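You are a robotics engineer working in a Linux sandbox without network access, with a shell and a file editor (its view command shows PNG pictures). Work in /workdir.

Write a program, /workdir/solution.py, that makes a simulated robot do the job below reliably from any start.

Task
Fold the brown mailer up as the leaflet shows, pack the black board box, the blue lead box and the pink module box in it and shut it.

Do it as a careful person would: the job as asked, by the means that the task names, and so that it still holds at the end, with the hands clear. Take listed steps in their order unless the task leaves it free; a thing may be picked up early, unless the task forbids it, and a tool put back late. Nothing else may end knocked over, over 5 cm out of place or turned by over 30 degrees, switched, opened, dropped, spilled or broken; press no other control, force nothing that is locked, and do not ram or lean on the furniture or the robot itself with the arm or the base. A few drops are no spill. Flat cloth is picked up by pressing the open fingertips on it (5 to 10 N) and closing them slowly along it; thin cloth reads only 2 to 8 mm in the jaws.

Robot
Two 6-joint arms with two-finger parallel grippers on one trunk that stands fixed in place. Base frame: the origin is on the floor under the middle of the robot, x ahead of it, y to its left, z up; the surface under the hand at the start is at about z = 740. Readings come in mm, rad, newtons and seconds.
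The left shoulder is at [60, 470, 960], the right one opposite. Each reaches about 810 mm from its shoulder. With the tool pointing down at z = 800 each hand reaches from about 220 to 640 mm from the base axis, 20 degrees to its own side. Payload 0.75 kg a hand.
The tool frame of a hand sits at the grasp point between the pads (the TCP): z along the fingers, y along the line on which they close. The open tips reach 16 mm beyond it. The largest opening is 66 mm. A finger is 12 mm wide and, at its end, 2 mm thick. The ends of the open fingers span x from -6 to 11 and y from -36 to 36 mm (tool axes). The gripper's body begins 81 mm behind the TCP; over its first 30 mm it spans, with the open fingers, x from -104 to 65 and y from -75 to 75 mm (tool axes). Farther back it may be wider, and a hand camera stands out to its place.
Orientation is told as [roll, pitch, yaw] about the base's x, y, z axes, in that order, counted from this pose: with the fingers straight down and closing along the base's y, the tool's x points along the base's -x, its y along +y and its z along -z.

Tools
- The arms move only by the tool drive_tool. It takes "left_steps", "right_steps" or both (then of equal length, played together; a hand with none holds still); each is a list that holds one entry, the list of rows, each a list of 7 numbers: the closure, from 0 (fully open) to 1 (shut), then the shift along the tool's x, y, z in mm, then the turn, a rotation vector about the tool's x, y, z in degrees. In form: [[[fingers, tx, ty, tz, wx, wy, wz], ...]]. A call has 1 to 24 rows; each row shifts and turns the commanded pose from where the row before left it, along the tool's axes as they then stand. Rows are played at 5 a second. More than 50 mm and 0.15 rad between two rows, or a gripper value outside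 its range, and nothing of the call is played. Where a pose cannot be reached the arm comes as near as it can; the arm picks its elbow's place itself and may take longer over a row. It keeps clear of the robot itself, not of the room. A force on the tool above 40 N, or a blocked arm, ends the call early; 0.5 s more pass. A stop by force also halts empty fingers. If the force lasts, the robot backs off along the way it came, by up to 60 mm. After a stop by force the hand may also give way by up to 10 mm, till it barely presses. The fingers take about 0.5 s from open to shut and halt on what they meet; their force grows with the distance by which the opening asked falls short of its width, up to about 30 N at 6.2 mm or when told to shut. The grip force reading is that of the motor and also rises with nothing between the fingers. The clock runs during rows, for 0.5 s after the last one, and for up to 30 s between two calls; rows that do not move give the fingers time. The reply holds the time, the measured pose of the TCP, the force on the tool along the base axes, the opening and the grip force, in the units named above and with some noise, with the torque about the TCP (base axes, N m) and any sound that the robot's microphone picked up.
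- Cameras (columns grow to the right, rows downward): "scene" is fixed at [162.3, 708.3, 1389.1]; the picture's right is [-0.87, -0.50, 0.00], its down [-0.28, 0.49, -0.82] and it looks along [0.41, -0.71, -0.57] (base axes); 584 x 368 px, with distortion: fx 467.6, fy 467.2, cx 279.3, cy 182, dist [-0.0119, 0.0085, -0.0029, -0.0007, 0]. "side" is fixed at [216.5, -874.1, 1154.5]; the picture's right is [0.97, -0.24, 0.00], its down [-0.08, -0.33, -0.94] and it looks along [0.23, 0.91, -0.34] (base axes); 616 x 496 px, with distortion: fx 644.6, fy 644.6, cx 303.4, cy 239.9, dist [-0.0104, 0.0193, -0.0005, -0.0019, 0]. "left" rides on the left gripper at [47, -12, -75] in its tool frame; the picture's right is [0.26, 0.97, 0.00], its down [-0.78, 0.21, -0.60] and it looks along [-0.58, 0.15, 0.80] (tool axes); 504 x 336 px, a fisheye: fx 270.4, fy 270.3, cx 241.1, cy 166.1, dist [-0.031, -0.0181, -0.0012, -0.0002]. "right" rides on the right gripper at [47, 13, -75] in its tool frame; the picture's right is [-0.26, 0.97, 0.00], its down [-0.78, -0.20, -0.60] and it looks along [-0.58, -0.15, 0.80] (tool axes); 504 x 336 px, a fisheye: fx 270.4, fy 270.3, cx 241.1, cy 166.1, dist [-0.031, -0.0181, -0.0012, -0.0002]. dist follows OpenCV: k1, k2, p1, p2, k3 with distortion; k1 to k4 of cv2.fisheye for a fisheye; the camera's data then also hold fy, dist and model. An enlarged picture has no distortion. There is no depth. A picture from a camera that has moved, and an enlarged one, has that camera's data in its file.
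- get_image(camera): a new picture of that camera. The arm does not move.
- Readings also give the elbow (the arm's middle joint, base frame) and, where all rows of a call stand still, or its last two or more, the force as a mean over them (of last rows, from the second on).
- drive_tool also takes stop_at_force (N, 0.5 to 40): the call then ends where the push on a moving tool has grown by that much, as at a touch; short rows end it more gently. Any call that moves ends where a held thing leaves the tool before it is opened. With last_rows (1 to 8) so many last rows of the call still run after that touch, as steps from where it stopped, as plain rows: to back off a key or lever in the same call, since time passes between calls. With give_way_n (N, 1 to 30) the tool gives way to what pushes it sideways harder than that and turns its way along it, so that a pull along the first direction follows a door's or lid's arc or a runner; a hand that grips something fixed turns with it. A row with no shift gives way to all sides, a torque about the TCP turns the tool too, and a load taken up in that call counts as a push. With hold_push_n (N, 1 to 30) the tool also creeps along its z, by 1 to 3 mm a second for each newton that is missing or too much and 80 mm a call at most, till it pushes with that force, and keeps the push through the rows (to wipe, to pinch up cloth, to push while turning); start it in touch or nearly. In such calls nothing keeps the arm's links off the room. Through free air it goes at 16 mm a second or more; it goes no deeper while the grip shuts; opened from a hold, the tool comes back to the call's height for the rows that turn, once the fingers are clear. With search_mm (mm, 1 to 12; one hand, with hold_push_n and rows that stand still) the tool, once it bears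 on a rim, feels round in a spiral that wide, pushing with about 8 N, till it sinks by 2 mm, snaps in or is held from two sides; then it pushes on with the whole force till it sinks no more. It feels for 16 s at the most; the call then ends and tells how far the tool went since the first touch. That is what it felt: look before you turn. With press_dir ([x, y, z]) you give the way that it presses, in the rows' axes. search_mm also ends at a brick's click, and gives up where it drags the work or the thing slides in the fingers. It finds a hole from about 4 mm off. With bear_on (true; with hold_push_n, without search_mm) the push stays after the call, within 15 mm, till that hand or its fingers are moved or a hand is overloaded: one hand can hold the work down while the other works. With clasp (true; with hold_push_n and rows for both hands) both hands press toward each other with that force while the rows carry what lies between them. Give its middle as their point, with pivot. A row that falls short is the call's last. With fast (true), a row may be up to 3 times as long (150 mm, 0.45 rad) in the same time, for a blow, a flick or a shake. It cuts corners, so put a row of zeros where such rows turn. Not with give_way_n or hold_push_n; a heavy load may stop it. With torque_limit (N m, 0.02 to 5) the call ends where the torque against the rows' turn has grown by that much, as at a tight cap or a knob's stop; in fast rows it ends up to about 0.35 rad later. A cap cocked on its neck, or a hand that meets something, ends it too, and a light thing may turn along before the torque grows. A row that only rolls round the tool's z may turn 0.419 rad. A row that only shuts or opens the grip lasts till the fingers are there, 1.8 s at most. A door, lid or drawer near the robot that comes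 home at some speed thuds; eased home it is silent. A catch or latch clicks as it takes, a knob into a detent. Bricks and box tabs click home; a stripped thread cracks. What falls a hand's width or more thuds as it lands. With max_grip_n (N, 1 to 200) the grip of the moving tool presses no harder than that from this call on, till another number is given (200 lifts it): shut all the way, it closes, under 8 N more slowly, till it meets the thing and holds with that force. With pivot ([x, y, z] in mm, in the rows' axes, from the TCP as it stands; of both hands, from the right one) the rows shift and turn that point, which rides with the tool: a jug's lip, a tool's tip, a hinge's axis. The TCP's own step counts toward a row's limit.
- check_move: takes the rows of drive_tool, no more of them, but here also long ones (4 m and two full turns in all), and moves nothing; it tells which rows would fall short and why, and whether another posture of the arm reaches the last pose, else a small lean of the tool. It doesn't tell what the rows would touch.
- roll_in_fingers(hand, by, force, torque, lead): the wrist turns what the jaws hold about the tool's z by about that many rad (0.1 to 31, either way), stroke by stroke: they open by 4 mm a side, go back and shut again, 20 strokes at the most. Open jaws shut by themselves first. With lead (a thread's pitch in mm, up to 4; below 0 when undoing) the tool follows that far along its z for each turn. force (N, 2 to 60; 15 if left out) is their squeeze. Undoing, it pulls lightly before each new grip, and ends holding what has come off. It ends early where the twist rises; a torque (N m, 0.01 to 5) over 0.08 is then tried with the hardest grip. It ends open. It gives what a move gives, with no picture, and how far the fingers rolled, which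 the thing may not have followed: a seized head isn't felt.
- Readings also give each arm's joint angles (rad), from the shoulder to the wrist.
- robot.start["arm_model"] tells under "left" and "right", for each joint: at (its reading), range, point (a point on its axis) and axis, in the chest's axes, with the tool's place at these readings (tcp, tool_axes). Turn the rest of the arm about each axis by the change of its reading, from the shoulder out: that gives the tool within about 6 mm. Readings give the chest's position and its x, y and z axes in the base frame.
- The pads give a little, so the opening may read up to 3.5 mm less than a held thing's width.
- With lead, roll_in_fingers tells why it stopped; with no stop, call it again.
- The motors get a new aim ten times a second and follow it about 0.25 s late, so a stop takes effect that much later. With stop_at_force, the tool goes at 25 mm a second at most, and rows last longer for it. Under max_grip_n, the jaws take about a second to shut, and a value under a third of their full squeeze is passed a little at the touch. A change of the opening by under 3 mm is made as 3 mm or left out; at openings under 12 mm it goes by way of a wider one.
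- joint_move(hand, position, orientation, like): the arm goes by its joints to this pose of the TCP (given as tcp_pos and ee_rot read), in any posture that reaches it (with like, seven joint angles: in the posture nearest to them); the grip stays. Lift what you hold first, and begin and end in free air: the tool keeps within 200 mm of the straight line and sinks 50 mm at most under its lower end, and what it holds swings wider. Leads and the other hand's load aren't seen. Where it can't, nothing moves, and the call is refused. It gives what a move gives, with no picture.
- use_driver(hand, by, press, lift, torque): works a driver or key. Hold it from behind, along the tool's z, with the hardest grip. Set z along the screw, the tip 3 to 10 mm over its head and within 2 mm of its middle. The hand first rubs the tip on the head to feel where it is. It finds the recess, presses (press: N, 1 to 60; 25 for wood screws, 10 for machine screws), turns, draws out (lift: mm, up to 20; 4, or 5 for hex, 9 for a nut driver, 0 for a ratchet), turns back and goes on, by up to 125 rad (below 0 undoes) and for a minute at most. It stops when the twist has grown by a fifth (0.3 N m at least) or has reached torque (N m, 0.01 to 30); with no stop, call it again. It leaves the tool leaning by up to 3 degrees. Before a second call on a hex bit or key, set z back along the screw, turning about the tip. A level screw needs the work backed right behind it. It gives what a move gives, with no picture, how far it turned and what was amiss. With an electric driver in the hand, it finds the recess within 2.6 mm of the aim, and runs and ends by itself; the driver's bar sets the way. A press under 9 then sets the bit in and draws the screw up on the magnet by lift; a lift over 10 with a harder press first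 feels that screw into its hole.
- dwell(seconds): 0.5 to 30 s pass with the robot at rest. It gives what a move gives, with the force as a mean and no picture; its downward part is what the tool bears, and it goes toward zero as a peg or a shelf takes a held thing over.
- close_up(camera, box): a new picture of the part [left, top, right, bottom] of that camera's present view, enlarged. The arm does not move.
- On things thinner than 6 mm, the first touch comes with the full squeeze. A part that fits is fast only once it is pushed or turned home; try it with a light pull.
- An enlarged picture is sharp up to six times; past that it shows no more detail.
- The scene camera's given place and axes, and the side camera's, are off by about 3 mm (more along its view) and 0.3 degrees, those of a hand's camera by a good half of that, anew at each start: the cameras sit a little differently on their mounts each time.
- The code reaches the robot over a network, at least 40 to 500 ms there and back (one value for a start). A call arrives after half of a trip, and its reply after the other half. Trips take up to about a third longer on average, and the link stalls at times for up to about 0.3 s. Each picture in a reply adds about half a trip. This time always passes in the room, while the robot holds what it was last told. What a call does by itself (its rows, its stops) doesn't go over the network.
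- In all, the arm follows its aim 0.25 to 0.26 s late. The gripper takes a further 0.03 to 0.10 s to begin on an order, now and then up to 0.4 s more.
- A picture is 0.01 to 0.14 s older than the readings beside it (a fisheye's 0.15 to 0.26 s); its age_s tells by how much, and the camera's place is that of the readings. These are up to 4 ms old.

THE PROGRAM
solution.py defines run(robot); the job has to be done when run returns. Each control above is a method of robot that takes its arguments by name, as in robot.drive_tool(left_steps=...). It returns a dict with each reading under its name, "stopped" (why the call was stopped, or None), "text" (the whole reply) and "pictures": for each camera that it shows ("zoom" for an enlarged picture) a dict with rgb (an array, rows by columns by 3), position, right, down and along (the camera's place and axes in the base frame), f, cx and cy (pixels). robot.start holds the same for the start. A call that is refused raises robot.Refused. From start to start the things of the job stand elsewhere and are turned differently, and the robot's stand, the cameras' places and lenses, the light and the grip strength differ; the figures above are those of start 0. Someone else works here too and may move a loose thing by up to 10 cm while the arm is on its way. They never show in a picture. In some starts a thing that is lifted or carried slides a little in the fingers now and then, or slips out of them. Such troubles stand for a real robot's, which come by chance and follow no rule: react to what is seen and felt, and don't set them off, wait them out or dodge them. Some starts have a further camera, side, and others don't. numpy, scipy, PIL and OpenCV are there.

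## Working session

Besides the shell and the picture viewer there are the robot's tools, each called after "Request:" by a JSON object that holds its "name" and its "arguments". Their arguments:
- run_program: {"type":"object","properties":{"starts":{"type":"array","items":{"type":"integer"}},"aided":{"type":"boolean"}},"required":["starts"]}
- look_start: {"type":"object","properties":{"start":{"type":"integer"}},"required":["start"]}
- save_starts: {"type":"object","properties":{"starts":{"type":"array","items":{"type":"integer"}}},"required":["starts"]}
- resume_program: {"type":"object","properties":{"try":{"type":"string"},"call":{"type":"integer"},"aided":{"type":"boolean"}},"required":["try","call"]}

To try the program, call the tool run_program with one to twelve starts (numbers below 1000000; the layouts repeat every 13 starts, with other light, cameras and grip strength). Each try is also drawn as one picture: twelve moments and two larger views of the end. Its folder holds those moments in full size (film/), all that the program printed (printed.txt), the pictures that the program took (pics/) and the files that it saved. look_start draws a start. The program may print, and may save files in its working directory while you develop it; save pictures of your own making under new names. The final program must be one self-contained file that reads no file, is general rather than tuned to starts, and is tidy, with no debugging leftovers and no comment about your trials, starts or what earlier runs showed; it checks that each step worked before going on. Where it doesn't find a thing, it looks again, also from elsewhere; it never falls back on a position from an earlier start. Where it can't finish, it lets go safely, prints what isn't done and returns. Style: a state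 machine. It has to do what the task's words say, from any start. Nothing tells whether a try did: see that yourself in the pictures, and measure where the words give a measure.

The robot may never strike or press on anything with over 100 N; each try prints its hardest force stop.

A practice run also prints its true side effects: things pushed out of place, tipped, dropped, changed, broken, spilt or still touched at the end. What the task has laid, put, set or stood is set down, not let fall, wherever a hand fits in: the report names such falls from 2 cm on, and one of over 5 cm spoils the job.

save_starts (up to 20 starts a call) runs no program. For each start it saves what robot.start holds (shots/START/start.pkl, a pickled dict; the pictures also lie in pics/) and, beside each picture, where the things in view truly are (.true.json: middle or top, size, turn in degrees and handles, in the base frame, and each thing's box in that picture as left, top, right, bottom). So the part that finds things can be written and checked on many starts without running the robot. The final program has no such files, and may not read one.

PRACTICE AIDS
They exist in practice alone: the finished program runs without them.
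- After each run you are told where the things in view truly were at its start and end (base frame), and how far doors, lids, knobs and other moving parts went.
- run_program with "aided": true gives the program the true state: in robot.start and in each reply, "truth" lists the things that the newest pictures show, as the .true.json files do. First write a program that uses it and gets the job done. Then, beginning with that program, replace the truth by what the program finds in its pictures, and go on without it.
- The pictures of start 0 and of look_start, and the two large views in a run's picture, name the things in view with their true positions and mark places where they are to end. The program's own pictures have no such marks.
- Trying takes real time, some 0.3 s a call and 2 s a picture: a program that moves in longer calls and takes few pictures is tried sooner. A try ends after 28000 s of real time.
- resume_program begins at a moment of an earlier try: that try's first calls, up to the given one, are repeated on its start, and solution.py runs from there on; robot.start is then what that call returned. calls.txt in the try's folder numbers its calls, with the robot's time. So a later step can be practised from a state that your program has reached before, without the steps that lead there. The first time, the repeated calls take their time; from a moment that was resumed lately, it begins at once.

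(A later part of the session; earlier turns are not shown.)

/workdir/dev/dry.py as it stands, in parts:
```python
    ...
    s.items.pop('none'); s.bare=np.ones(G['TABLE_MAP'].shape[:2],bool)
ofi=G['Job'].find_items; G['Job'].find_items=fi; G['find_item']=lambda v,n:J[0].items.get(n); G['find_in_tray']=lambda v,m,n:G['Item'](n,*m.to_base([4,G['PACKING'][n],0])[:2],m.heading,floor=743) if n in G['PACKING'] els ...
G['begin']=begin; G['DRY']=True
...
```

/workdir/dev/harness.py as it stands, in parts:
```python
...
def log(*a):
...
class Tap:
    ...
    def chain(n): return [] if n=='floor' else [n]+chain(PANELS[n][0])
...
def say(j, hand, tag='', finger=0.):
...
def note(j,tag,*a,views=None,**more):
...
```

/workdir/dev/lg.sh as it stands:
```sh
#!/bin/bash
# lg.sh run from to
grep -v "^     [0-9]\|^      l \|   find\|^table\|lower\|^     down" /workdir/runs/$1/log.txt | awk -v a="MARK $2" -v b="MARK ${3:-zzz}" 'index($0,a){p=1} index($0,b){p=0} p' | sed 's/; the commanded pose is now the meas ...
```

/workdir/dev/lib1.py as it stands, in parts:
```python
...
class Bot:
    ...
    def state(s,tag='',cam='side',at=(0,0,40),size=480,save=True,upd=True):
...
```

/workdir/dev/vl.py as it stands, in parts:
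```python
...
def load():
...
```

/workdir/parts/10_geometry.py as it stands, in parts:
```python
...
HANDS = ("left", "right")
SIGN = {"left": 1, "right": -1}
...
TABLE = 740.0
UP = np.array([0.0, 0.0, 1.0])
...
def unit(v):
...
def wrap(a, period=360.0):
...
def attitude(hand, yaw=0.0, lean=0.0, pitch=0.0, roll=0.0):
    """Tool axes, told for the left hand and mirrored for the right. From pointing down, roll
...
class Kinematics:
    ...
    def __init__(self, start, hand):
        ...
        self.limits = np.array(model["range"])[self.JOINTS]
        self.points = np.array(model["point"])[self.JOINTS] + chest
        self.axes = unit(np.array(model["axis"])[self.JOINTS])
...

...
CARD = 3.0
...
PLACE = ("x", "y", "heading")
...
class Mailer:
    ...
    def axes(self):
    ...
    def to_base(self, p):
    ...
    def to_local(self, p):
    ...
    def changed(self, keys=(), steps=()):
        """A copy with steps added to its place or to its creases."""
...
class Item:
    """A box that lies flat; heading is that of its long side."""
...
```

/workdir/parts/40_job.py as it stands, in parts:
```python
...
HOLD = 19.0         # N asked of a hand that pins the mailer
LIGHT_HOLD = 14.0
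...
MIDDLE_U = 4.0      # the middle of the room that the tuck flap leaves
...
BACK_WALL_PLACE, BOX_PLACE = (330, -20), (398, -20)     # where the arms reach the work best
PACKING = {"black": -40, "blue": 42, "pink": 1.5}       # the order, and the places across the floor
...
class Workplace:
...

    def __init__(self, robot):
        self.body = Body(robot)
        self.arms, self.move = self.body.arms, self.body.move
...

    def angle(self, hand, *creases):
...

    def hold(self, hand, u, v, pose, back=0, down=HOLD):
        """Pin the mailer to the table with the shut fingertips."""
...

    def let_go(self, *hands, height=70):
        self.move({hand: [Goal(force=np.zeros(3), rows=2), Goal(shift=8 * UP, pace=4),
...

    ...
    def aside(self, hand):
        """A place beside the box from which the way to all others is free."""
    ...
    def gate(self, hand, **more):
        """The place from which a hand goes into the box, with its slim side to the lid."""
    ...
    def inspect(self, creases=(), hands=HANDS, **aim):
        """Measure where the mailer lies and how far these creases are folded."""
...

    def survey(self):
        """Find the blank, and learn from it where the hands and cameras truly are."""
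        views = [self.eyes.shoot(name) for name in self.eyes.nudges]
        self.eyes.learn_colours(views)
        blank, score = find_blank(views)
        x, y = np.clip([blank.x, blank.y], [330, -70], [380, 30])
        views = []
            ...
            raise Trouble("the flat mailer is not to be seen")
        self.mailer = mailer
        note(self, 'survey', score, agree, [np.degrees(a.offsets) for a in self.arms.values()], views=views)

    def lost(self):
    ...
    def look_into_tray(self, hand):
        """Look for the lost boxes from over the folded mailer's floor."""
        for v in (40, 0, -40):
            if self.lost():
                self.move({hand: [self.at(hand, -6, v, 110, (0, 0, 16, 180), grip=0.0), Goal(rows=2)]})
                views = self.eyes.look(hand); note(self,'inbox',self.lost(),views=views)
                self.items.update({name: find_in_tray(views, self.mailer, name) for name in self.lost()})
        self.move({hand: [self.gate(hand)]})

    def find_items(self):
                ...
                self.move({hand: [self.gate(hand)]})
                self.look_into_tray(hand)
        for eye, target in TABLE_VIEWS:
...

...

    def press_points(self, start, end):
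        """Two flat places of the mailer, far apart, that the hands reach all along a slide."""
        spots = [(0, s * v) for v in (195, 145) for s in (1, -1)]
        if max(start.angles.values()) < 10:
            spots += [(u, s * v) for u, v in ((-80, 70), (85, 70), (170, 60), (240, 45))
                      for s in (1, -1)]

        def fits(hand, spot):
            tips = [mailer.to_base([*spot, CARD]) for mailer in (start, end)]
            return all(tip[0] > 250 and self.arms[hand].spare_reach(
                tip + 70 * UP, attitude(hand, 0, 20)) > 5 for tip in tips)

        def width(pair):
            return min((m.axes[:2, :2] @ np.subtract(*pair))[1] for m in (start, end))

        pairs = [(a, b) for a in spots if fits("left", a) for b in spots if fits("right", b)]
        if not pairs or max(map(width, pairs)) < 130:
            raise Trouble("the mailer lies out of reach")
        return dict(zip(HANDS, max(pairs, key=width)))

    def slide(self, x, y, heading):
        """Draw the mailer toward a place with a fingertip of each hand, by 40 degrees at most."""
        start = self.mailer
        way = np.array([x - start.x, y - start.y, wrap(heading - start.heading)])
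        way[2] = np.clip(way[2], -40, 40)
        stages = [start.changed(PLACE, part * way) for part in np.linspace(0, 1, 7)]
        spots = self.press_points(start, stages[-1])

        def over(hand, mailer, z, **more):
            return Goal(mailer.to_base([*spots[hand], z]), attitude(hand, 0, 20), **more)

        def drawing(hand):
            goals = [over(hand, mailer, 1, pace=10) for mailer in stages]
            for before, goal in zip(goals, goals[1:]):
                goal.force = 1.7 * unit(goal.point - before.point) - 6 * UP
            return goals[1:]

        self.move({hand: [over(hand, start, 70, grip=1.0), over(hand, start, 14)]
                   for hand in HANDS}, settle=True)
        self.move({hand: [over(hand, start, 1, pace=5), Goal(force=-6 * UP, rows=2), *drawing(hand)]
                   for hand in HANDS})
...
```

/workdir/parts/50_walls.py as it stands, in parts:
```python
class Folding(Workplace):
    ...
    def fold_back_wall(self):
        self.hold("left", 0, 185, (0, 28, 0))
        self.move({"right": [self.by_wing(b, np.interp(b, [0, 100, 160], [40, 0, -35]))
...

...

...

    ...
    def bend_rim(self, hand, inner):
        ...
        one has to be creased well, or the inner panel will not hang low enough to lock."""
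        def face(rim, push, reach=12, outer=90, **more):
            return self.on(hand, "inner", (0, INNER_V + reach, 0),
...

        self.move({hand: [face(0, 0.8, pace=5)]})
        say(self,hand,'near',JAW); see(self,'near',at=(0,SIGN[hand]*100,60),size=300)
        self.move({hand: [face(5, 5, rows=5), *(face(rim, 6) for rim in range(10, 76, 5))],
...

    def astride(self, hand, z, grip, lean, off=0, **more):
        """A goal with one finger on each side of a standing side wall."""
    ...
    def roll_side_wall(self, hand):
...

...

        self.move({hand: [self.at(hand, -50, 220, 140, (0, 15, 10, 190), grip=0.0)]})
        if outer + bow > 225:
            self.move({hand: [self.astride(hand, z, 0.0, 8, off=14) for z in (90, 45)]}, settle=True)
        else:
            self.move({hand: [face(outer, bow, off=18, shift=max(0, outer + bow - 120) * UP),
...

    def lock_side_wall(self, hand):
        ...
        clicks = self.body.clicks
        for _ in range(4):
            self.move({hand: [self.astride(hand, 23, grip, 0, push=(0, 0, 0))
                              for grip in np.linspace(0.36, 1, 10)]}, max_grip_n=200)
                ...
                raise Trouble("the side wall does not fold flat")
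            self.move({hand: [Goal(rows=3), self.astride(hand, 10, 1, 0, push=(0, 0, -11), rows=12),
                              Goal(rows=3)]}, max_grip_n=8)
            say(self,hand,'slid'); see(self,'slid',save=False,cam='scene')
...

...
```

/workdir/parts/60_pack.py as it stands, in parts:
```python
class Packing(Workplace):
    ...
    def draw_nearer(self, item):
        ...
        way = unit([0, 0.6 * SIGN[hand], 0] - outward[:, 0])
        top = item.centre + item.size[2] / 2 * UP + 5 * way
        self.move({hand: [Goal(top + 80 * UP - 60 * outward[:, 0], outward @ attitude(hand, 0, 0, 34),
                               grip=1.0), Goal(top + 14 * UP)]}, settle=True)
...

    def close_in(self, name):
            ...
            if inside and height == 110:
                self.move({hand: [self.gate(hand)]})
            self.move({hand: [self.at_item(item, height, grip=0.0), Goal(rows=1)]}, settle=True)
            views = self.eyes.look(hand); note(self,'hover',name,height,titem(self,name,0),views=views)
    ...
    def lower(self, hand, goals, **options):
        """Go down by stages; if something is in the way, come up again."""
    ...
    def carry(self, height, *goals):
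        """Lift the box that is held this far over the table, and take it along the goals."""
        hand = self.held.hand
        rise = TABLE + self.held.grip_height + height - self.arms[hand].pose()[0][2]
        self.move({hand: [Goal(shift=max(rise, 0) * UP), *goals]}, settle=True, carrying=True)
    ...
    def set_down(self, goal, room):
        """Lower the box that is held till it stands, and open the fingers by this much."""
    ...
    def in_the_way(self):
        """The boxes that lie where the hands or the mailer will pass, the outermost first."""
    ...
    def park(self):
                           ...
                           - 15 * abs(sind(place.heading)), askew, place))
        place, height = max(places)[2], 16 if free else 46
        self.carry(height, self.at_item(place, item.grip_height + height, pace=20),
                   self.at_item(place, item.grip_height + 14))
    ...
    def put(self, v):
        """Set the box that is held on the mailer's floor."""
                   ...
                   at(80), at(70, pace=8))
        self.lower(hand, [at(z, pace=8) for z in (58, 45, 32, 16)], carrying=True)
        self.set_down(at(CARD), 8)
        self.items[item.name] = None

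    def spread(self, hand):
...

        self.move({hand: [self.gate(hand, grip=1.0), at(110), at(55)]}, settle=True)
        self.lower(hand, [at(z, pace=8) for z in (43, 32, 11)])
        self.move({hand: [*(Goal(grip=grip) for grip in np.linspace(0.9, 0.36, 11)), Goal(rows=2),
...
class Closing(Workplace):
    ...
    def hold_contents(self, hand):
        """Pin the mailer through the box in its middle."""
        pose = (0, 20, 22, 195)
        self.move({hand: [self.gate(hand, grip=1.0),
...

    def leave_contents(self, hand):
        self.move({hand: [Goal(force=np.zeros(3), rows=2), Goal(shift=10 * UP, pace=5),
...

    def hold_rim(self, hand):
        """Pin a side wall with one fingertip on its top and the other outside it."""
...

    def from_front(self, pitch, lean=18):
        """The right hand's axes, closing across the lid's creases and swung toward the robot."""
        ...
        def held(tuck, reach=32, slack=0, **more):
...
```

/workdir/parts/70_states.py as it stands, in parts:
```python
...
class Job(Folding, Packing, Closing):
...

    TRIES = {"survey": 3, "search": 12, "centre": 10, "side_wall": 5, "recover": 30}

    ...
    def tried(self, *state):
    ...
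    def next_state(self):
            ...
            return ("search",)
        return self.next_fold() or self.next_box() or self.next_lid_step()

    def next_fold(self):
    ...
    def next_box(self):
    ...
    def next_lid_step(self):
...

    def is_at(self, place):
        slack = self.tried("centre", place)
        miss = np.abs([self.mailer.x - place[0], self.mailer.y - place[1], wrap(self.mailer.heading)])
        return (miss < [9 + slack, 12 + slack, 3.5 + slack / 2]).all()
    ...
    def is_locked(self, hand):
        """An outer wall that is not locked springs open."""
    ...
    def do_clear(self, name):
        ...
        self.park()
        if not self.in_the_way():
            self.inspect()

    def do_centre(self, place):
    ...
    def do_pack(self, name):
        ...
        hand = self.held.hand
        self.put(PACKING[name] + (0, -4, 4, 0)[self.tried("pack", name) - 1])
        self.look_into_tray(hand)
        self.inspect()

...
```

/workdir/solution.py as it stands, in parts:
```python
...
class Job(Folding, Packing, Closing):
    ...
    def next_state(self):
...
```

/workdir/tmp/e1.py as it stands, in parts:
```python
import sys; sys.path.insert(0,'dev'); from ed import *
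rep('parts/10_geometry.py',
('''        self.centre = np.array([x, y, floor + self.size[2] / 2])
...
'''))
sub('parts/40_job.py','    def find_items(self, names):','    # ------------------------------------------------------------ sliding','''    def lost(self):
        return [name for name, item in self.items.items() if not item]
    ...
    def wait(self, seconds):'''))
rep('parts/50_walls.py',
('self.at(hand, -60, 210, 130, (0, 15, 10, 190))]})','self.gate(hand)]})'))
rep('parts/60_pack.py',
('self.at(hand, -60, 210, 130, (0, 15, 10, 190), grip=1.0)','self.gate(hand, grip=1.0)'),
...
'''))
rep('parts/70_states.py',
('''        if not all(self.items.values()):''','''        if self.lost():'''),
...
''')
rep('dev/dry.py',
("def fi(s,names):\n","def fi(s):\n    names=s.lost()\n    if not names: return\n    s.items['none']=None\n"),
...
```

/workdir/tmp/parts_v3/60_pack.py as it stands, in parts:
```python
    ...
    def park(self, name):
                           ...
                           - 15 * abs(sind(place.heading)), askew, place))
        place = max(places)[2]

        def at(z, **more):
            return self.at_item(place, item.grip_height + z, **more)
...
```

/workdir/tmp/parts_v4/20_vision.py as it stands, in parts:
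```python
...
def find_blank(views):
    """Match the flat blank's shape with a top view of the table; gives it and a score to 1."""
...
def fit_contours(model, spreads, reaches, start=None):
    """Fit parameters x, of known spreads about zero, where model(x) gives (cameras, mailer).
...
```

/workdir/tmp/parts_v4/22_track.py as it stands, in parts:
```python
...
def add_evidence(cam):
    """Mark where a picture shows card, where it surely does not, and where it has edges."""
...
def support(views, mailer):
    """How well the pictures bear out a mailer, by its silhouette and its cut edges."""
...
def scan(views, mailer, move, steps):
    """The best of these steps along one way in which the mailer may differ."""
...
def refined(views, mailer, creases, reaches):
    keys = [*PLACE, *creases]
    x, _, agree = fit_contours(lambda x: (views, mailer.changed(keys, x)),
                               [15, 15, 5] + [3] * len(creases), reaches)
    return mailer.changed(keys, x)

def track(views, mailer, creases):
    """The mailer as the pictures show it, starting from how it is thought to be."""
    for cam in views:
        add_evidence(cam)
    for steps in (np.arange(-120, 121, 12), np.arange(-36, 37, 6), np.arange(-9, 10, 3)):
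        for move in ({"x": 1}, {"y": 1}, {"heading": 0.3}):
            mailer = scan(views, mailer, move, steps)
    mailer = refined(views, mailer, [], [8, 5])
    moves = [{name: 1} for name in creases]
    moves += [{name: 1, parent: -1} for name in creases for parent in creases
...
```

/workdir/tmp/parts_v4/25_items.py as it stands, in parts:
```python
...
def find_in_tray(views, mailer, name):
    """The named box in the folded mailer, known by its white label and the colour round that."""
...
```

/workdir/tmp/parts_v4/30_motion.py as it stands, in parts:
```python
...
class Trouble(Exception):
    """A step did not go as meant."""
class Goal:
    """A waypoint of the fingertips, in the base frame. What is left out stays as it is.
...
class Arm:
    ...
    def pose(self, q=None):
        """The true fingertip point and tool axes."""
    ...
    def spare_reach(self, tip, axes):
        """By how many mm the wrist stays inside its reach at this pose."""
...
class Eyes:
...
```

```bash
cd /workdir && python3 - <<'EOF'
import pickle,numpy as np,glob
G={}; exec(''.join(open(f).read() for f in sorted(glob.glob('parts/*.py'))),G)
st=pickle.load(open('shots/5/start.pkl','rb')); k=G['Kinematics'](st,'left')
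for a in (2,8,14,18,22,26,30,35,40):
    q=k.home.copy(); q[2]=np.radians(a); t,R,P,A=k.chain(q); print(a,round(np.linalg.norm(t-200*R[:,2]-P[1]),1),round(np.linalg.norm(P[4]-P[1]),1),end=' | ')
EOF
cat dev/vl.py; sed -n 9,30p parts/20_vision.py
```

```text
2 603.8 603.9 | 8 605.6 605.6 | 14 605.7 605.7 | 18 604.8 604.8 | 22 603.2 603.2 | 26 600.8 600.8 | 30 597.8 597.7 | 35 592.9 592.9 | 40 586.9 586.9 | # helpers for saved looks
import sys,glob,pickle,numpy as np,cv2
def load():
    G={'__name__':'s'}; exec(''.join(open(f).read() for f in sorted(glob.glob('/workdir/parts/*.py')))+open('/workdir/dev/harness.py').read()+'\nRESUME=""',G); return G
def look(G,f):
    d=pickle.load(open(f,'rb'))
    for c in d['views']:
        c['rgb']=cv2.imdecode(c['png'],1)
        if 'hid' in c: c['hidden']=np.unpackbits(c['hid']).reshape(c['rgb'].shape[:2])>0
        c['colours']=G['balanced'](c,d['white'][c['name']])
    return d
def mont(ims,cols,w,out='/workdir/tmp/m.png'):
    ims=[cv2.resize(i,(w,int(i.shape[0]*w/i.shape[1])),interpolation=cv2.INTER_AREA if i.shape[1]>w else cv2.INTER_CUBIC) for i in ims]; rows=[]
    for k in range(0,len(ims),cols):
        r=ims[k:k+cols]; h=max(i.shape[0] for i in r); r=[np.pad(i,((0,h-i.shape[0]),(0,0),(0,0))) for i in r]+[np.zeros((h,w,3),np.uint8)]*(cols-len(r)); rows.append(np.hstack(r))
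    cv2.imwrite(out,np.vstack(rows)[:,:,::-1])
def project(cam, points):
    """Pixels of base-frame points; points that the lens cannot see land far outside."""
    d = np.asarray(points, float) - cam["position"]
    x, y, z = d @ cam["right"], d @ cam["down"], d @ cam["along"]
    k = cam.get("dist")
    if cam.get("model") == "fisheye":
        r = np.hypot(x, y) + 1e-9
        t = np.minimum(np.arctan2(r, z), 1.5)
        scale = t * (1 + k[0] * t**2 + k[1] * t**4 + k[2] * t**6 + k[3] * t**8) / r
        scale = np.where(t > 1.2, scale * (1 + 10 * (t - 1.2)), scale)
        a, b = x * scale, y * scale
    else:
        z = np.maximum(z, 1.0)
        a, b = np.clip(x / z, -3, 3), np.clip(y / z, -3, 3)
        if k is not None:
            r2 = np.minimum(a * a + b * b, 1.5)
            radial = 1 + k[0] * r2 + k[1] * r2**2 + k[4] * r2**3
            a, b = (a * radial + 2 * k[2] * a * b + k[3] * (r2 + 2 * a * a),
                    b * radial + k[2] * (r2 + 2 * b * b) + 2 * k[3] * a * b)
    return np.stack([cam["cx"] + cam["f"] * a, cam["cy"] + cam.get("fy", cam["f"]) * b], -1)
```

```bash
cd /workdir && cat > tmp/e2.py <<'EOF'
import sys; sys.path.insert(0,'dev'); from ed import *
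rep('parts/10_geometry.py',
('''        self.points = np.array(model["point"])''','''        self.limits[2, 0] = np.radians(15)      # the elbow is never stretched right out
        self.points = np.array(model["point"])'''))
rep('parts/22_track.py',
('''def track(views, mailer, creases):
    """The mailer as the pictures show it, starting from how it is thought to be."""
    for cam in views:
        add_evidence(cam)
    for steps in (np.arange(-120, 121, 12), np.arange(-36, 37, 6), np.arange(-9, 10, 3)):
        for move in ({"x": 1}, {"y": 1}, {"heading": 0.3}):
            mailer = scan(views, mailer, move, steps)
    mailer = refined(views, mailer, [], [8, 5])
''','''def located(views, mailer):
    """The mailer, slid and turned to about where the pictures show it."""
    for cam in views:
        add_evidence(cam)
    for steps in (np.arange(-120, 121, 12), np.arange(-36, 37, 6), np.arange(-9, 10, 3)):
        for move in ({"x": 1}, {"y": 1}, {"heading": 0.3}):
            mailer = scan(views, mailer, move, steps)
    return mailer


def has_moved(views, mailer):
    seen = located(views, mailer)
    shift = np.linalg.norm(seen.origin - mailer.origin) + 2 * abs(seen.heading - mailer.heading)
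    log('   glance',round(shift),round(support(views, seen)),round(support(views, mailer)))
    return shift > 16 and support(views, seen) > 1.15 * support(views, mailer)


def track(views, mailer, creases):
    """The mailer as the pictures show it, starting from how it is thought to be."""
    mailer = refined(views, located(views, mailer), [], [8, 5])
'''),("x, _, agree = fit_contours(lambda x: (views, mailer.changed(keys, x)),\n                               [15, 15, 5] + [3] * len(creases), reaches)","x = fit_contours(lambda x: (views, mailer.changed(keys, x)),\n                     [15, 15, 5] + [3] * len(creases), reaches)[0]"))
sub('parts/40_job.py','    def hold(self','    def let_go','''    def pin(self, hand, above, near, onto, down, look=True):
        """Pin the mailer to the table, making sure on the way that it lies where it did."""
        self.move({hand: above})
        if look:
            self.glance()
        self.move({hand: near}, settle=True)
        self.move({hand: [onto, Goal(force=-down * UP, rows=2)]})
        if look:
            self.glance()

    def hold(self, hand, u, v, pose, back=0, down=HOLD, look=True):
        """Pin a flat panel with the shut fingertips."""
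        self.pin(hand, [self.at(hand, u - back, v, 75, pose, grip=1.0)],
                 [self.at(hand, u - back, v, 20), self.at(hand, u, v, 16)],
                 self.at(hand, u, v, 4, pace=6), down, look)

    def hold_rim(self, hand, down=LIGHT_HOLD):
        """Pin a side wall with one fingertip on its top and the other outside it."""
        def at(v, z, **more):
            return self.at(hand, 10, v, z, (0, 55, 0), finger=-6.5, grip=0.8, **more)

        self.pin(hand, [at(140, 100)], [at(112, 66), at(99.5, 66, pace=4)], at(99.5, 60, pace=3), down)

''')
sub('parts/60_pack.py','    def hold_rim(self','    def from_front','')
rep('parts/40_job.py',
('''    def survey(self):''','''    def glance(self):
        """Make sure, without moving a hand, that the mailer lies where it was last seen."""
        views = self.eyes.look(*HANDS, *self.eyes.fixed, middle=self.mailer.to_base([30, 0, 60]))
        note(self,'GLANCE',views=views)
        if has_moved(views, self.mailer):
            raise Trouble("the mailer has been moved")

    def survey(self):'''),
('''        views = [self.eyes.shoot(name) for name in self.eyes.nudges]
        self.eyes.learn_colours(views)
        blank, score = find_blank(views)
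''','''        first = [self.eyes.shoot(name) for name in self.eyes.nudges]
        self.eyes.learn_colours(first)
        blank, _ = find_blank(first)
'''),
('''        self.mailer = mailer
        note''','''        if any(has_moved(list(map(self.eyes.placed, part)), mailer) for part in (first, views[-4:])):
            raise Trouble("the mailer has been moved")
        self.mailer = mailer
        note'''),
('''        for v in (40, 0, -40):
            if self.lost():
                self.move({hand: [self.at(hand, -6, v, 110, (0, 0, 16, 180), grip=0.0), Goal(rows=2)]})
                views = self.eyes.look(hand); note(self,'inbox',self.lost(),views=views)
                self.items.update({name: find_in_tray(views, self.mailer, name) for name in self.lost()})
        self.move({hand: [self.gate(hand)]})
''','''        self.move({hand: [self.gate(hand, grip=0.0)]})
        for v in (45, 15):
            self.move({hand: [self.at(hand, -6, v, 110, (0, 0, 16, 180)), Goal(rows=2)]})
            views = self.eyes.look(hand); note(self,'inbox',self.lost(),views=views)
            self.items.update({name: find_in_tray(views, self.mailer, name) for name in self.lost()})
        self.move({hand: [self.gate(hand)]})
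'''),
('''                self.move({hand: [self.gate(hand)]})
                self.look_into_tray(hand)''','''                self.look_into_tray(hand)'''))
sub('parts/40_job.py','    def press_points',None,'''    def press_points(self, start, end):
        """Two places of the mailer, far apart, that the hands reach all along a slide: on the
        top of a side wall that stands, else on flat card."""
        rims = {hand: (10, s * 99.5) for hand, s in SIGN.items() if self.angle(hand, "outer") > 80}
        spots = [(0, s * v) for v in (195, 145) for hand, s in SIGN.items() if hand not in rims]
        if max(start.angles.values()) < 10:
            spots += [(u, s * v) for u, v in ((-80, 70), (85, 70), (170, 60), (240, 45))
                      for s in (1, -1)]

        def fits(hand, spot):
            tips = [mailer.to_base([*spot, CARD]) for mailer in (start, end)]
            return all(tip[0] > 250 and self.arms[hand].spare_reach(
                tip + 70 * UP, attitude(hand, 0, 20)) > 5 for tip in tips)

        def width(pair):
            return min((m.axes[:2, :2] @ np.subtract(*pair))[1] for m in (start, end))

        lefts, rights = ([rims[hand]] if hand in rims else [spot for spot in spots if fits(hand, spot)]
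                         for hand in HANDS)
        pairs = [(a, b) for a in lefts for b in rights]
        if not pairs or max(map(width, pairs)) < 130:
            raise Trouble("the mailer lies out of reach")
        return dict(zip(HANDS, max(pairs, key=width)))

    def slide(self, x, y, heading):
        """Draw the mailer toward a place with a fingertip of each hand, by 40 degrees at most."""
        start = self.mailer
        way = np.array([x - start.x, y - start.y, wrap(heading - start.heading)])
        way[2] = np.clip(way[2], -40, 40)
        stages = [start.changed(PLACE, part * way) for part in np.linspace(0, 1, 7)]

        def over(hand, spot, z, **more):
            return Goal(start.to_base([*spot, z]), attitude(hand, 0, 20), grip=1.0, **more)

        def drawing(arm):
            tips = [mailer.to_base(start.to_local(arm.pose(arm.aim)[0])) for mailer in stages]
            return [Goal(tip, force=1.7 * unit(tip - before) - 6 * UP, pace=10)
                    for before, tip in zip(tips, tips[1:])]

        for hand, spot in self.press_points(start, stages[-1]).items():
            if self.angle(hand, "outer") > 80:
                self.hold_rim(hand, 6)
            else:
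                self.pin(hand, [over(hand, spot, 70)], [over(hand, spot, 14)],
                         over(hand, spot, 1, pace=5), 6, look=hand == "left")
        self.move({hand: drawing(arm) for hand, arm in self.arms.items()})
        for h in HANDS: say(self,h,'drew')
        self.mailer = stages[-1]
        self.let_go(*HANDS)
''')
rep('parts/50_walls.py',
('self.hold("left", 0, 185, (0, 28, 0))','self.hold("left", 0, 185, (0, 28, 0), look=False)'),
('''        self.move({hand: [face(0, 0.8, pace=5)]})
''','''        self.move({hand: [face(0, 0.8, pace=5)]}, settle=True)
'''),
('def face(rim, push, reach=12, outer=90','def face(rim, push, reach=11, outer=90'),
('''        if outer + bow > 225:
            self.move({hand: [self.astride(hand, z, 0.0, 8, off=14) for z in (90, 45)]}, settle=True)
''','''        if bow > 95:
            self.move({hand: [self.astride(hand, z, 0.0, 45, off=50) for z in (90, 28)]}, settle=True)
            self.move({hand: [self.astride(hand, z, 0.0, lean, off, push=(0, -1.5, 0), pace=5)
                              for z, lean, off in ((38, 40, 20), (44, 28, 0))]})
'''),
('''        for _ in range(4):
            self.move({hand: [self.astride(hand, 23, grip, 0, push=(0, 0, 0))''','''        for squeeze in (8, 13, 16, 16):
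            self.move({hand: [self.astride(hand, 23, grip, 0, push=(0, 0, 0))'''),
('''            self.move({hand: [Goal(rows=3), self.astride(hand, 10, 1, 0, push=(0, 0, -11), rows=12),
                              Goal(rows=3)]}, max_grip_n=8)''','''            self.move({hand: [Goal(rows=3), self.astride(hand, 10, 1, 0, push=(0, 0, -3 - squeeze), rows=12),
                              Goal(rows=3)]}, max_grip_n=squeeze)'''))
rep('parts/60_pack.py',
('''        top = item.centre + item.size[2] / 2 * UP + 5 * way
''','''        ahead = min(5, item.size[1] / 2 - 0.85 * item.size[2])      # so that it does not tip
        top = item.centre + item.size[2] / 2 * UP + ahead * way
'''),
('''        place, height = max(places)[2], 16 if free else 46
''','''        place = max(places)[2]
        height = np.clip(self.arms[hand].pose()[0][2] - TABLE - item.grip_height, 16 if free else 46, 90)
'''),
('''        self.lower(hand, [at(z, pace=8) for z in (58, 45, 32, 16)], carrying=True)
        self.set_down(at(CARD), 8)
        self.items[item.name] = None
''','''        self.glance()
        self.lower(hand, [at(z, pace=8) for z in (58, 45, 32, 16)], carrying=True)
        self.set_down(at(CARD), 8)
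        x, y, _ = self.mailer.to_base([MIDDLE_U, v, 0])
        self.items[item.name] = (find_in_tray(self.eyes.look(hand), self.mailer, item.name)
                                 or Item(item.name, x, y, self.mailer.heading, item.size, TABLE + CARD))
        self.move({hand: [self.aside(hand)]})
'''),
('''        self.move({hand: [self.gate(hand, grip=1.0), at(110), at(55)]}, settle=True)
''','''        self.move({hand: [self.gate(hand, grip=1.0), at(110)]})
        self.glance()
        self.move({hand: [at(55)]}, settle=True)
'''))
sub('parts/60_pack.py','        pose = (0, 20, 22, 195)','    def leave_contents','''        self.pin(hand, [self.gate(hand, grip=1.0), self.at(hand, -30, 20, 110, (0, 20, 22, 195))],
                 [self.at(hand, -8, 5, 52)], self.at(hand, -8, 5, 38, pace=6), LIGHT_HOLD)

''')
rep('parts/70_states.py',
('''        self.put(PACKING[name] + (0, -4, 4, 0)[self.tried("pack", name) - 1])
        self.look_into_tray(hand)
''','''        self.put(PACKING[name] + (0, 0, -4, 4)[(self.tried("pack", name) - 1) % 4])
'''),('''        hand = self.held.hand
        self.put(''','''        self.put('''),
('"side_wall": 5,','"side_wall": 5, "pack": 7,'),
('''        return self.next_fold() or self.next_box() or self.next_lid_step()
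''','''        state = self.next_fold() or self.next_box() or self.next_lid_step()
        if state and state[0] in self.AT_BOX_PLACE and self.has_strayed():
            return ("clear", self.held.name) if self.held else ("centre", BOX_PLACE)
        return state
'''),
('''    def __init__(self, robot):
        super''','''    AT_BOX_PLACE = ("ears", "side_wall", "pack", "wing", "lid")

    def __init__(self, robot):
        super'''),
('''    def is_at(self, place):
        slack = self.tried("centre", place)
''','''    def has_strayed(self):
        """Whether the mailer is far from its place, and has sides by which to draw it back."""
        return not self.is_at(BOX_PLACE, 14) and all(
            self.is_locked(hand) or self.angle(hand, "outer") < 10 for hand in HANDS)

    def is_at(self, place, slack=0):
        slack += self.tried("centre", place)
'''),
('''        if not self.in_the_way():
            self.inspect()
''','''        if not self.in_the_way():
            self.inspect()
'''))
rep('dev/dry.py',("G['track']=","G['has_moved']=lambda *a:False; G['track']="))
EOF
python3 tmp/e2.py && echo "" | python3 dev/mk.py && for l in 0 6 12; do python3 dev/dry.py -b -l $l | grep "plate\|FAIL\|ok\|lim\|DONE\|draw\|slide" | grep -v jump | tail -8; done
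```

```text
hold:1015>pin:1008 plate 11
hold:1015>pin:1009 plate 11
start_front_crease:1288>let_go:1027 plate 11
ALL DONE
dry ok
hold:1015>pin:1008 plate 11
hold:1015>pin:1009 plate 11
start_front_crease:1288>let_go:1027 plate 11
ALL DONE
dry ok
hold:1015>pin:1008 plate 11
hold:1015>pin:1009 plate 11
start_front_crease:1288>let_go:1027 plate 11
ALL DONE
dry ok
```

```bash
cd /workdir && cat > tmp/off.sh <<'EOF'
#!/bin/bash
# off.sh run mark until "dx,dy,dh" ...
r=$1; m=$2; u=$3; shift 3
for o in "$@"; do
cat <<EOT | python3 dev/mk.py $r $m >/dev/null
UNTIL=$u
_b=begin
def begin(robot):
    j=_b(robot); d=($o); j.mailer.x=398+d[0]; j.mailer.y=-20+d[1]; j.mailer.heading=d[2]
    global STATE
    STATE=j.next_state()
    return j
EOT
cp solution.py tmp/sol_$o.py
( sed "s#/workdir/solution.py#/workdir/tmp/sol_$o.py#g" dev/dry.py > tmp/dry_$o.py; echo "== $o: $(python3 tmp/dry_$o.py -b | grep "plate\|FAIL\|ok\|lim\|hands\|BODY\|\.\. " | grep -v "jump" | grep "${F:-.}" | cut -c1-${W:-200} | tail -${N:-4} | tr '\n' ';')"; rm tmp/dry_$o.py tmp/sol_$o.py ) &
done; wait
EOF
chmod +x tmp/off.sh; F="plate\|FAIL\|ok\|lim" tmp/off.sh 064_start19 ears_right1 None 24,27,0 24,-27,0 -24,27,0 -24,-27,0 0,0,10 0,0,-10 20,20,7 20,-20,-7 20,20,-7 20,-20,7
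```

```text
== 24,27,0: dry ok;
== 24,-27,0: dry ok;
== 0,0,10: dry ok;
== -24,27,0: dry ok;
== -24,-27,0: dry ok;
== 0,0,-10: dry ok;
== 20,-20,-7: dry ok;
== 20,20,-7: dry ok;
== 20,-20,7: dry ok;
== 20,20,7: dry ok;
```

```bash
cd /workdir && F="plate\|FAIL\|ok\|lim\|slide\|rim\|\.\. " tmp/off.sh 064_start19 side_wall_left1 "'side_wall'" 95,0,0 -95,0,0 0,95,0 0,-95,0 70,-70,10 70,70,-10 -70,70,5 -70,-70,-5;  F="plate\|FAIL\|ok\|lim\|slide\|rim\|\.\. " tmp/off.sh 064_start19 lid1 "'lid'" 95,0,0 -95,0,0 0,95,0 0,-95,0 70,-70,10 70,70,-10; F="plate\|FAIL\|ok\|lim\|slide\|rim\|\.\. " tmp/off.sh 064_start19 ears_left1 "'ears'" 95,0,0 -95,0,0 0,95,0 0,-95,0 70,-70,10 70,70,-10
```

```text
== 95,0,0:  .. side_wall_left1;dry ok;
== -95,0,0:  .. side_wall_left1;dry ok;
== 0,95,0: do_centre:1929>slide:1232 lBODY-LW[8-11/12 0]; .. side_wall_left1;dry ok;
== 0,-95,0: do_centre:1929>slide:1232 rBODY-RW[2-11/12 0] rBODY-lid[8-11/12 0]; .. side_wall_left1;dry ok;
== 70,-70,10: do_centre:1929>slide:1232 rBODY-RW[3-8/12 0]; .. side_wall_left1;dry ok;
== -70,70,5: do_centre:1929>slide:1232 lBODY-LW[3-11/12 0] lBODY-lid[9-11/12 0]; .. side_wall_left1;dry ok;
== 70,70,-10:  .. side_wall_left1;dry ok;
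== -70,-70,-5: do_centre:1929>slide:1232 rBODY-RW[2-11/12 0] rBODY-lid[6-11/12 0] rBODY-tuck[7-11/12 0]; .. side_wall_left1;dry ok;
== 95,0,0:  .. lid1;dry ok;
== -95,0,0:  .. lid1;dry ok;
== 0,95,0: do_centre:1929>slide:1232 lBODY-LW[6-11/12 0] lBODY-lid[8-11/12 0]; .. lid1;dry ok;
== 0,-95,0: do_centre:1929>slide:1232 rBODY-RW[6-11/12 0] rBODY-lid[8-11/12 0]; .. lid1;dry ok;
== 70,-70,10: do_centre:1929>slide:1232 rBODY-RW[10-11/12 0]; .. lid1;dry ok;
== 70,70,-10: do_centre:1929>slide:1232 lBODY-LW[10-11/12 0]; .. lid1;dry ok;
== 95,0,0:  .. ears_left1;dry ok;
== -95,0,0:  .. ears_left1;dry ok;
== 0,95,0: do_centre:1929>slide:1232 lBODY-LW[8-11/12 0]; .. ears_left1;dry ok;
== 0,-95,0: do_centre:1929>slide:1232 rBODY-RW[8-11/12 0]; .. ears_left1;dry ok;
== 70,-70,10:  .. ears_left1;dry ok;
== 70,70,-10:  .. ears_left1;dry ok;
```

```bash
cd /workdir && echo "UNTIL=None" | python3 dev/mk.py 064_start12 pack_blue1
```

```text
064_start12 call 521
```

Request:
{"name": "resume_program", "arguments": {"try": "064_start12", "call": 521, "aided": true}}

```text
start 12: the program ran to its end; ended at 2131 s after 446 calls; force stops 0; side effects: none; picture: runs/065_start12/film.png
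truly, at the start (base frame, mm): brown mailer middle [429.0, -142.0, 741.0], turned -4.0 degrees; black board box middle [290.0, -478.0, 749.0], turned -31.0 degrees; brown mailer inside top [429.0, -138.0, 743.0], turned -4.0 degrees; blue lead box middle [525.0, 289.0, 750.0], turned 37.0 degrees; pink module box middle [280.0, -291.0, 757.0], turned 112.0 degrees; brown mailer left lid wing middle [327.0, 35.0, 741.0], turned to 0.0 degrees (shut 90.0, open 0.0); brown mailer lid middle [440.0, 27.0, 741.0], turned to -0.0 degrees (shut 90.0, open 0.0); brown mailer tuck flap middle [445.0, 107.0, 741.0], turned to -0.0 degrees (shut 90.0, open 0.0); brown mailer left back ear middle [310.0, -50.0, 741.0], turned to 0.0 degrees (shut 90.0, open 0.0); brown mailer back wall middle [435.0, -56.0, 741.0], turned to -0.0 degrees (shut 90.0, open 0.0); brown mailer left front ear middle [299.0, -218.0, 741.0], turned to -0.0 degrees (shut 90.0, open 0.0); brown mailer left outer wall middle [297.0, -134.0, 741.0], turned to -0.0 degrees (shut 90.0, open 0.0); brown mailer right lid wing middle [553.0, 21.0, 741.0], turned to 0.0 degrees (shut 90.0, open 0.0); brown mailer left wall top middle [265.0, -132.0, 741.0], turned to 0.0 degrees (shut 90.0, open 0.0); brown mailer front wall middle [424.0, -227.0, 741.0], turned to 0.0 degrees (shut 90.0, open 0.0); brown mailer left inner wall middle [233.0, -130.0, 741.0], turned to 0.0 degrees (shut 90.0, open 0.0)
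truly, at the end (base frame, mm): brown mailer middle [408.0, -5.0, 741.0], turned -88.0 degrees; black board box middle [419.0, -61.0, 752.0], turned -175.0 degrees; blue lead box middle [415.0, 49.0, 753.0], turned -2.0 degrees; pink module box middle [411.0, -6.0, 760.0], turned 2.0 degrees; brown mailer left wall top middle [405.0, 96.0, 799.0], turned to 93.8 degrees (shut 90.0, open 0.0); brown mailer right wall top middle [412.0, -105.0, 799.0], turned to 90.9 degrees (shut 90.0, open 0.0); brown mailer left lid wing middle [406.0, 88.0, 776.0], turned to 88.6 degrees (shut 90.0, open 0.0); brown mailer left outer wall middle [405.0, 99.0, 771.0], turned to 89.6 degrees (shut 90.0, open 0.0); brown mailer left inner wall middle [405.0, 92.0, 771.0], turned to 85.7 degrees (shut 90.0, open 0.0); brown mailer right lid wing middle [413.0, -97.0, 776.0], turned to 89.4 degrees (shut 90.0, open 0.0); brown mailer right outer wall middle [412.0, -108.0, 771.0], turned to 89.5 degrees (shut 90.0, open 0.0); brown mailer right inner wall middle [412.0, -101.0, 771.0], turned to 88.4 degrees (shut 90.0, open 0.0); brown mailer lid middle [409.0, -5.0, 797.0], turned to 91.5 degrees (shut 90.0, open 0.0); brown mailer front wall middle [352.0, -7.0, 770.0], turned to 89.4 degrees (shut 90.0, open 0.0); brown mailer tuck flap middle [355.0, -7.0, 769.0], turned to 88.0 degrees (shut 90.0, open 0.0); brown mailer back wall middle [464.0, -2.0, 771.0], turned to 90.9 degrees (shut 90.0, open 0.0)
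truly, parts that move: brown mailer left lid wing turns from 90 (shut) to 0 (open) degrees: 0 at the start, 0 to 148.5 on the way, 88.6 at the end; brown mailer lid turns from 90 (shut) to 0 (open) degrees: -0 at the start, -10.6 to 91.5 on the way, 91.5 at the end; brown mailer tuck flap turns from 90 (shut) to 0 (open) degrees: -0 at the start, -0.1 to 119 on the way, 88 at the end; brown mailer left back ear turns from 90 (shut) to 0 (open) degrees: 0 at the start, -69.4 to 149.1 on the way, 89.5 at the end; brown mailer back wall turns from 90 (shut) to 0 (open) degrees: -0 at the start, -0.1 to 159.4 on the way, 90.9 at the end; brown mailer left front ear turns from 90 (shut) to 0 (open) degrees: -0 at the start, -71.6 to 156.4 on the way, 89.5 at the end; brown mailer left outer wall turns from 90 (shut) to 0 (open) degrees: -0 at the start, -1.1 to 90.4 on the way, 89.6 at the end; brown mailer right lid wing turns from 90 (shut) to 0 (open) degrees: 0 at the start, -35.8 to 150 on the way, 89.4 at the end
trouble: the mailer has been moved
trouble: the arm was stopped: stopped in row 12 (right hand): the held thing left the tool; the commanded pose is now the measured one
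trouble: something is in the way of the hand
ALL DONE
clear_blue2 pack_blue2 recover2 search2 pack_pink2 recover3 pack_pink3 wing_left2 .. lid1
```

```bash
cd /workdir && grep "^MARK\|^LOOK\|TROUBLE\|drew\|glance\|items" runs/065*/log.txt | sed 's/ F \[.*gap/ gap/; s/^ *//; s/ | .*//' | cut -c1-130; echo "SEE=True; UNTIL='pack'" | python3 dev/mk.py 064_start15 side_wall_left2
```

```text
MARK pack_blue1 521 t=0
glance 98 80464 -5486
TROUBLE the mailer has been moved ['do_pack', 'put', 'glance']
MARK recover1 550 t=1351
LOOK 563 416 -106 -1.1 err -4.4 0.7 -0.1
items black [  6.6 -35.9  12. ] -1 t0
MARK clear_blue2 563 t=1371
MARK centre_3983 568 t=1385
glance 0 107483 107483
glance 3 102561 102071
glance 3 90409 90349
glance 3 91357 91280
drew l [-19.4 196.7  38.7] lag [ -8.2   7.3 -15.9] gap 12.9
drew r [ -6.9 -18.8  52.7] lag [ 0.4 -1.8 -2. ] gap 15.8
LOOK 607 400 -21 -0.8 err -5.0 1.5 0.2
items black [  5.6 -35.9  12. ] -1 t0
MARK pack_blue2 607 t=1431
glance 0 60386 60386
LOOK 657 400 -20 -0.8 err -4.9 1.5 0.2
items black [  5.6 -35.9  12. ] -1 t0 blue [ 8.3 41.2 13. ] -1 t0
MARK pack_pink1 657 t=1503
glance 0 74381 74381
TROUBLE the arm was stopped: stopped in row 12 (right hand): the held thing left the tool; the commanded pose is now the measured 
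MARK recover2 694 t=1574
LOOK 711 401 -20 -1.0 err -4.5 0.6 -0.0
items black [  8.  -55.9  12. ] 3 t0 blue [10.1 52.2 13. ] -4 t0
MARK search2 711 t=1600
MARK pack_pink2 731 t=1641
glance 3 59526 59438
glance 15 40586 26028
TROUBLE something is in the way of the hand ['do_pack', 'put', 'lower']
MARK recover3 779 t=1712
LOOK 791 405 -7 -2.9 err -5.0 1.3 0.1
items black [  8.  -56.7  12. ] 3 t0 blue [ 9.3 52.6 13. ] -4 t0
MARK pack_pink3 791 t=1729
glance 0 63432 63432
LOOK 818 405 -7 -2.8 err -4.8 0.8 0.2
items black [  8.  -56.7  12. ] 3 t0 blue [ 9.3 52.6 13. ] -4 t0 pink [ 5.1 -1.7 20. ] -1 t0
MARK wing_right1 818 t=1769
glance 0 84396 84396
glance 0 76110 76110
LOOK 850 406 -8 -2.8 err -5.1 0.8 0.2 lid=-1(-1) RW=89(90)
items black [  8.  -56.7  12. ] 3 t0 blue [ 8.3 52.5 13. ] -4 t0 pink [ 3.   0.2 20. ] -1 t0
MARK wing_left1 850 t=1843
glance 0 78616 78616
glance 0 67605 67605
LOOK 883 400 -5 1.2 err -5.7 0.9 0.2 lid=7(4) LW=35(34)
items black [  7.  -57.1  12. ] 2 t0 blue [ 8.9 52.9 13. ] -4 t0 pink [ 2. -0. 20.] -1 t0
MARK wing_left2 883 t=1923
glance 0 68447 68447
glance 0 57610 57610
LOOK 915 401 -5 1.1 err -4.5 1.4 0.1 lid=2(2) LW=89(89)
items black [  8.  -56.1  12. ] 2 t0 blue [ 8.9 53.9 13. ] -4 t0 pink [ 3.  -1.1 20. ] -1 t0
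MARK lid1 915 t=2001
glance 0 83461 83461
glance 2 78454 78419
LOOK 948 404 -4 2.2 err -4.1 0.3 0.2 lid=4(3) tuck=53(54)
items black [  9.  -57.3  12. ] 3 t0 blue [ 8.8 52.7 13. ] -4 t0 pink [ 2.9 -2.1 20. ] -1 t0
LOOK 967 403 -4 2.4 err -4.9 1.3 0.4 lid=94(92) tuck=84(88)
items black [  9.  -56.3  12. ] 3 t0 blue [ 8.9 53.7 13. ] -4 t0 pink [ 3.  -1.1 20. ] 0 t0
064_start15 call 469
```

Request:
{"name": "resume_program", "arguments": {"try": "064_start15", "call": 469, "aided": true}}

```text
start 15: the program ran to its end; ended at 1607 s after 163 calls; force stops 0; side effects: none; picture: runs/066_start15/film.png
truly, at the start (base frame, mm): brown mailer middle [335.0, -128.0, 741.0], turned -59.0 degrees; black board box middle [342.0, -472.0, 749.0], turned 70.0 degrees; brown mailer inside top [339.0, -126.0, 743.0], turned -59.0 degrees; blue lead box middle [451.0, 279.0, 750.0], turned -8.0 degrees; pink module box middle [538.0, -342.0, 757.0], turned -135.0 degrees; brown mailer left wall top middle [252.0, 14.0, 741.0], turned to 0.0 degrees (shut 90.0, open 0.0); brown mailer left outer wall middle [268.0, -14.0, 741.0], turned to -0.0 degrees (shut 90.0, open 0.0); brown mailer left inner wall middle [235.0, 41.0, 741.0], turned to 0.0 degrees (shut 90.0, open 0.0); brown mailer left back ear middle [344.0, 22.0, 741.0], turned to 0.0 degrees (shut 90.0, open 0.0); brown mailer left front ear middle [200.0, -64.0, 741.0], turned to -0.0 degrees (shut 90.0, open 0.0); brown mailer left lid wing middle [425.0, 56.0, 741.0], turned to 0.0 degrees (shut 90.0, open 0.0); brown mailer back wall middle [409.0, -85.0, 741.0], turned to -0.0 degrees (shut 90.0, open 0.0); brown mailer front wall middle [262.0, -172.0, 741.0], turned to 0.0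 degrees (shut 90.0, open 0.0); brown mailer lid middle [481.0, -42.0, 741.0], turned to -0.0 degrees (shut 90.0, open 0.0); brown mailer right inner wall middle [435.0, -298.0, 741.0], turned to 0.0 degrees (shut 90.0, open 0.0); brown mailer right front ear middle [326.0, -279.0, 741.0], turned to -0.0 degrees (shut 90.0, open 0.0)
truly, at the end (base frame, mm): brown mailer middle [405.0, -14.0, 741.0], turned -88.0 degrees; black board box middle [342.0, -472.0, 749.0], turned 70.0 degrees; brown mailer inside top [409.0, -14.0, 743.0], turned -88.0 degrees; blue lead box middle [458.0, 345.0, 750.0], turned 12.0 degrees; pink module box middle [541.0, -417.0, 757.0], turned 6.0 degrees; brown mailer left wall top middle [401.0, 127.0, 789.0], turned to 39.4 degrees (shut 90.0, open 0.0); brown mailer left inner wall middle [401.0, 100.0, 802.0], turned to 70.5 degrees (shut 90.0, open 0.0); brown mailer left lid wing middle [458.0, 101.0, 855.0], turned to 0.1 degrees (shut 90.0, open 0.0); brown mailer right wall top middle [408.0, -114.0, 799.0], turned to 92.5 degrees (shut 90.0, open 0.0); brown mailer right lid wing middle [467.0, -126.0, 855.0], turned to -3.9 degrees (shut 90.0, open 0.0); brown mailer left outer wall middle [401.0, 108.0, 764.0], turned to 49.6 degrees (shut 90.0, open 0.0); brown mailer left front ear middle [370.0, 84.0, 770.0], turned to 91.0 degrees (shut 90.0, open 0.0); brown mailer right front ear middle [376.0, -115.0, 770.0], turned to 89.5 degrees (shut 90.0, open 0.0); brown mailer right outer wall middle [408.0, -118.0, 771.0], turned to 89.5 degrees (shut 90.0, open 0.0); brown mailer right inner wall middle [408.0, -111.0, 771.0], turned to 86.8 degrees (shut 90.0, open 0.0); brown mailer left back ear middle [433.0, 88.0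, 769.0], turned to 87.1 degrees (shut 90.0, open 0.0)
truly, parts that move: brown mailer left wall top turns from 90 (shut) to 0 (open) degrees: 0 at the start, -0.7 to 69.6 on the way, 39.4 at the end; brown mailer left outer wall turns from 90 (shut) to 0 (open) degrees: -0 at the start, -1.3 to 90.4 on the way, 49.6 at the end; brown mailer left inner wall turns from 90 (shut) to 0 (open) degrees: 0 at the start, 0 to 118.6 on the way, 70.5 at the end; brown mailer left back ear turns from 90 (shut) to 0 (open) degrees: 0 at the start, -73.7 to 146.2 on the way, 87.1 at the end; brown mailer left front ear turns from 90 (shut) to 0 (open) degrees: -0 at the start, -73.2 to 160.5 on the way, 91 at the end; brown mailer left lid wing turns from 90 (shut) to 0 (open) degrees: 0 at the start, 0 to 0.2 on the way, 0.1 at the end; brown mailer back wall turns from 90 (shut) to 0 (open) degrees: -0 at the start, -0.1 to 160.8 on the way, 89.8 at the end; brown mailer front wall turns from 90 (shut) to 0 (open) degrees: 0 at the start, 0 to 160.9 on the way, 89.1 at the end
trouble: the place [391.  84. 784.] is out of reach
trouble: the place [392.  85. 784.] is out of reach
trouble: the place [393.  86. 784.] is out of reach
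trouble: the place [395.  87. 784.] is out of reach
Not done: the step side_wall left failed. The mailer is not shut and these boxes are not packed: black, blue, pink.
side_wall_left2 side_wall_left3 recover2 side_wall_left4 recover3 side_wall_left5 recover4 side_wall_left6 .. side_wall_left6
```

```bash
cd /workdir && W=170 dev/lg.sh 066_start15 side_wall_left2 | sed 's/^ *//; s/ back=.* LI=/ LI=/; s/ RBE=.*//' | head -50
```

```text
MARK side_wall_left2 469 t=0
GLANCE
glance 0 130839 130839
GLANCE
glance 0 116995 116995
TROUBLE the place [391.  84. 784.] is out of reach ['do_side_wall', 'roll_side_wall', 'move', 'plan', 'leg']
MARK recover1 490 t=1293
LOOK 507 407 -20 2.2 err 5.5 -2.3 0.2 LO=50(50) LR=25(40) LI=87(71) | LFE=91 RI=87
MARK side_wall_left3 507 t=1320
GLANCE
glance 0 129704 129704
GLANCE
glance 0 116923 116923
TROUBLE the place [392.  85. 784.] is out of reach ['do_side_wall', 'roll_side_wall', 'move', 'plan', 'leg']
MARK recover2 529 t=1379
LOOK 546 407 -20 2.1 err 5.4 -2.6 0.1 LO=50(50) LR=36(40) LI=75(71) | LFE=91 RI=87
MARK side_wall_left4 546 t=1406
GLANCE
glance 0 129987 129987
GLANCE
glance 0 116573 116573
TROUBLE the place [393.  86. 784.] is out of reach ['do_side_wall', 'roll_side_wall', 'move', 'plan', 'leg']
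MARK recover3 567 t=1467
LOOK 584 409 -18 2.1 err 4.8 -3.0 0.1 LO=50(50) LR=36(40) LI=75(70) | LFE=91 RI=87
MARK side_wall_left5 584 t=1494
GLANCE
glance 0 130544 130544
GLANCE
glance 0 117616 117616
TROUBLE the place [395.  87. 784.] is out of reach ['do_side_wall', 'roll_side_wall', 'move', 'plan', 'leg']
MARK recover4 607 t=1552
LOOK 624 410 -17 2.0 err 5.1 -2.7 -0.0 LO=50(50) LR=29(39) LI=82(70) | LFE=91 RI=87
MARK side_wall_left6 624 t=1578
real 216.28818655014038
```

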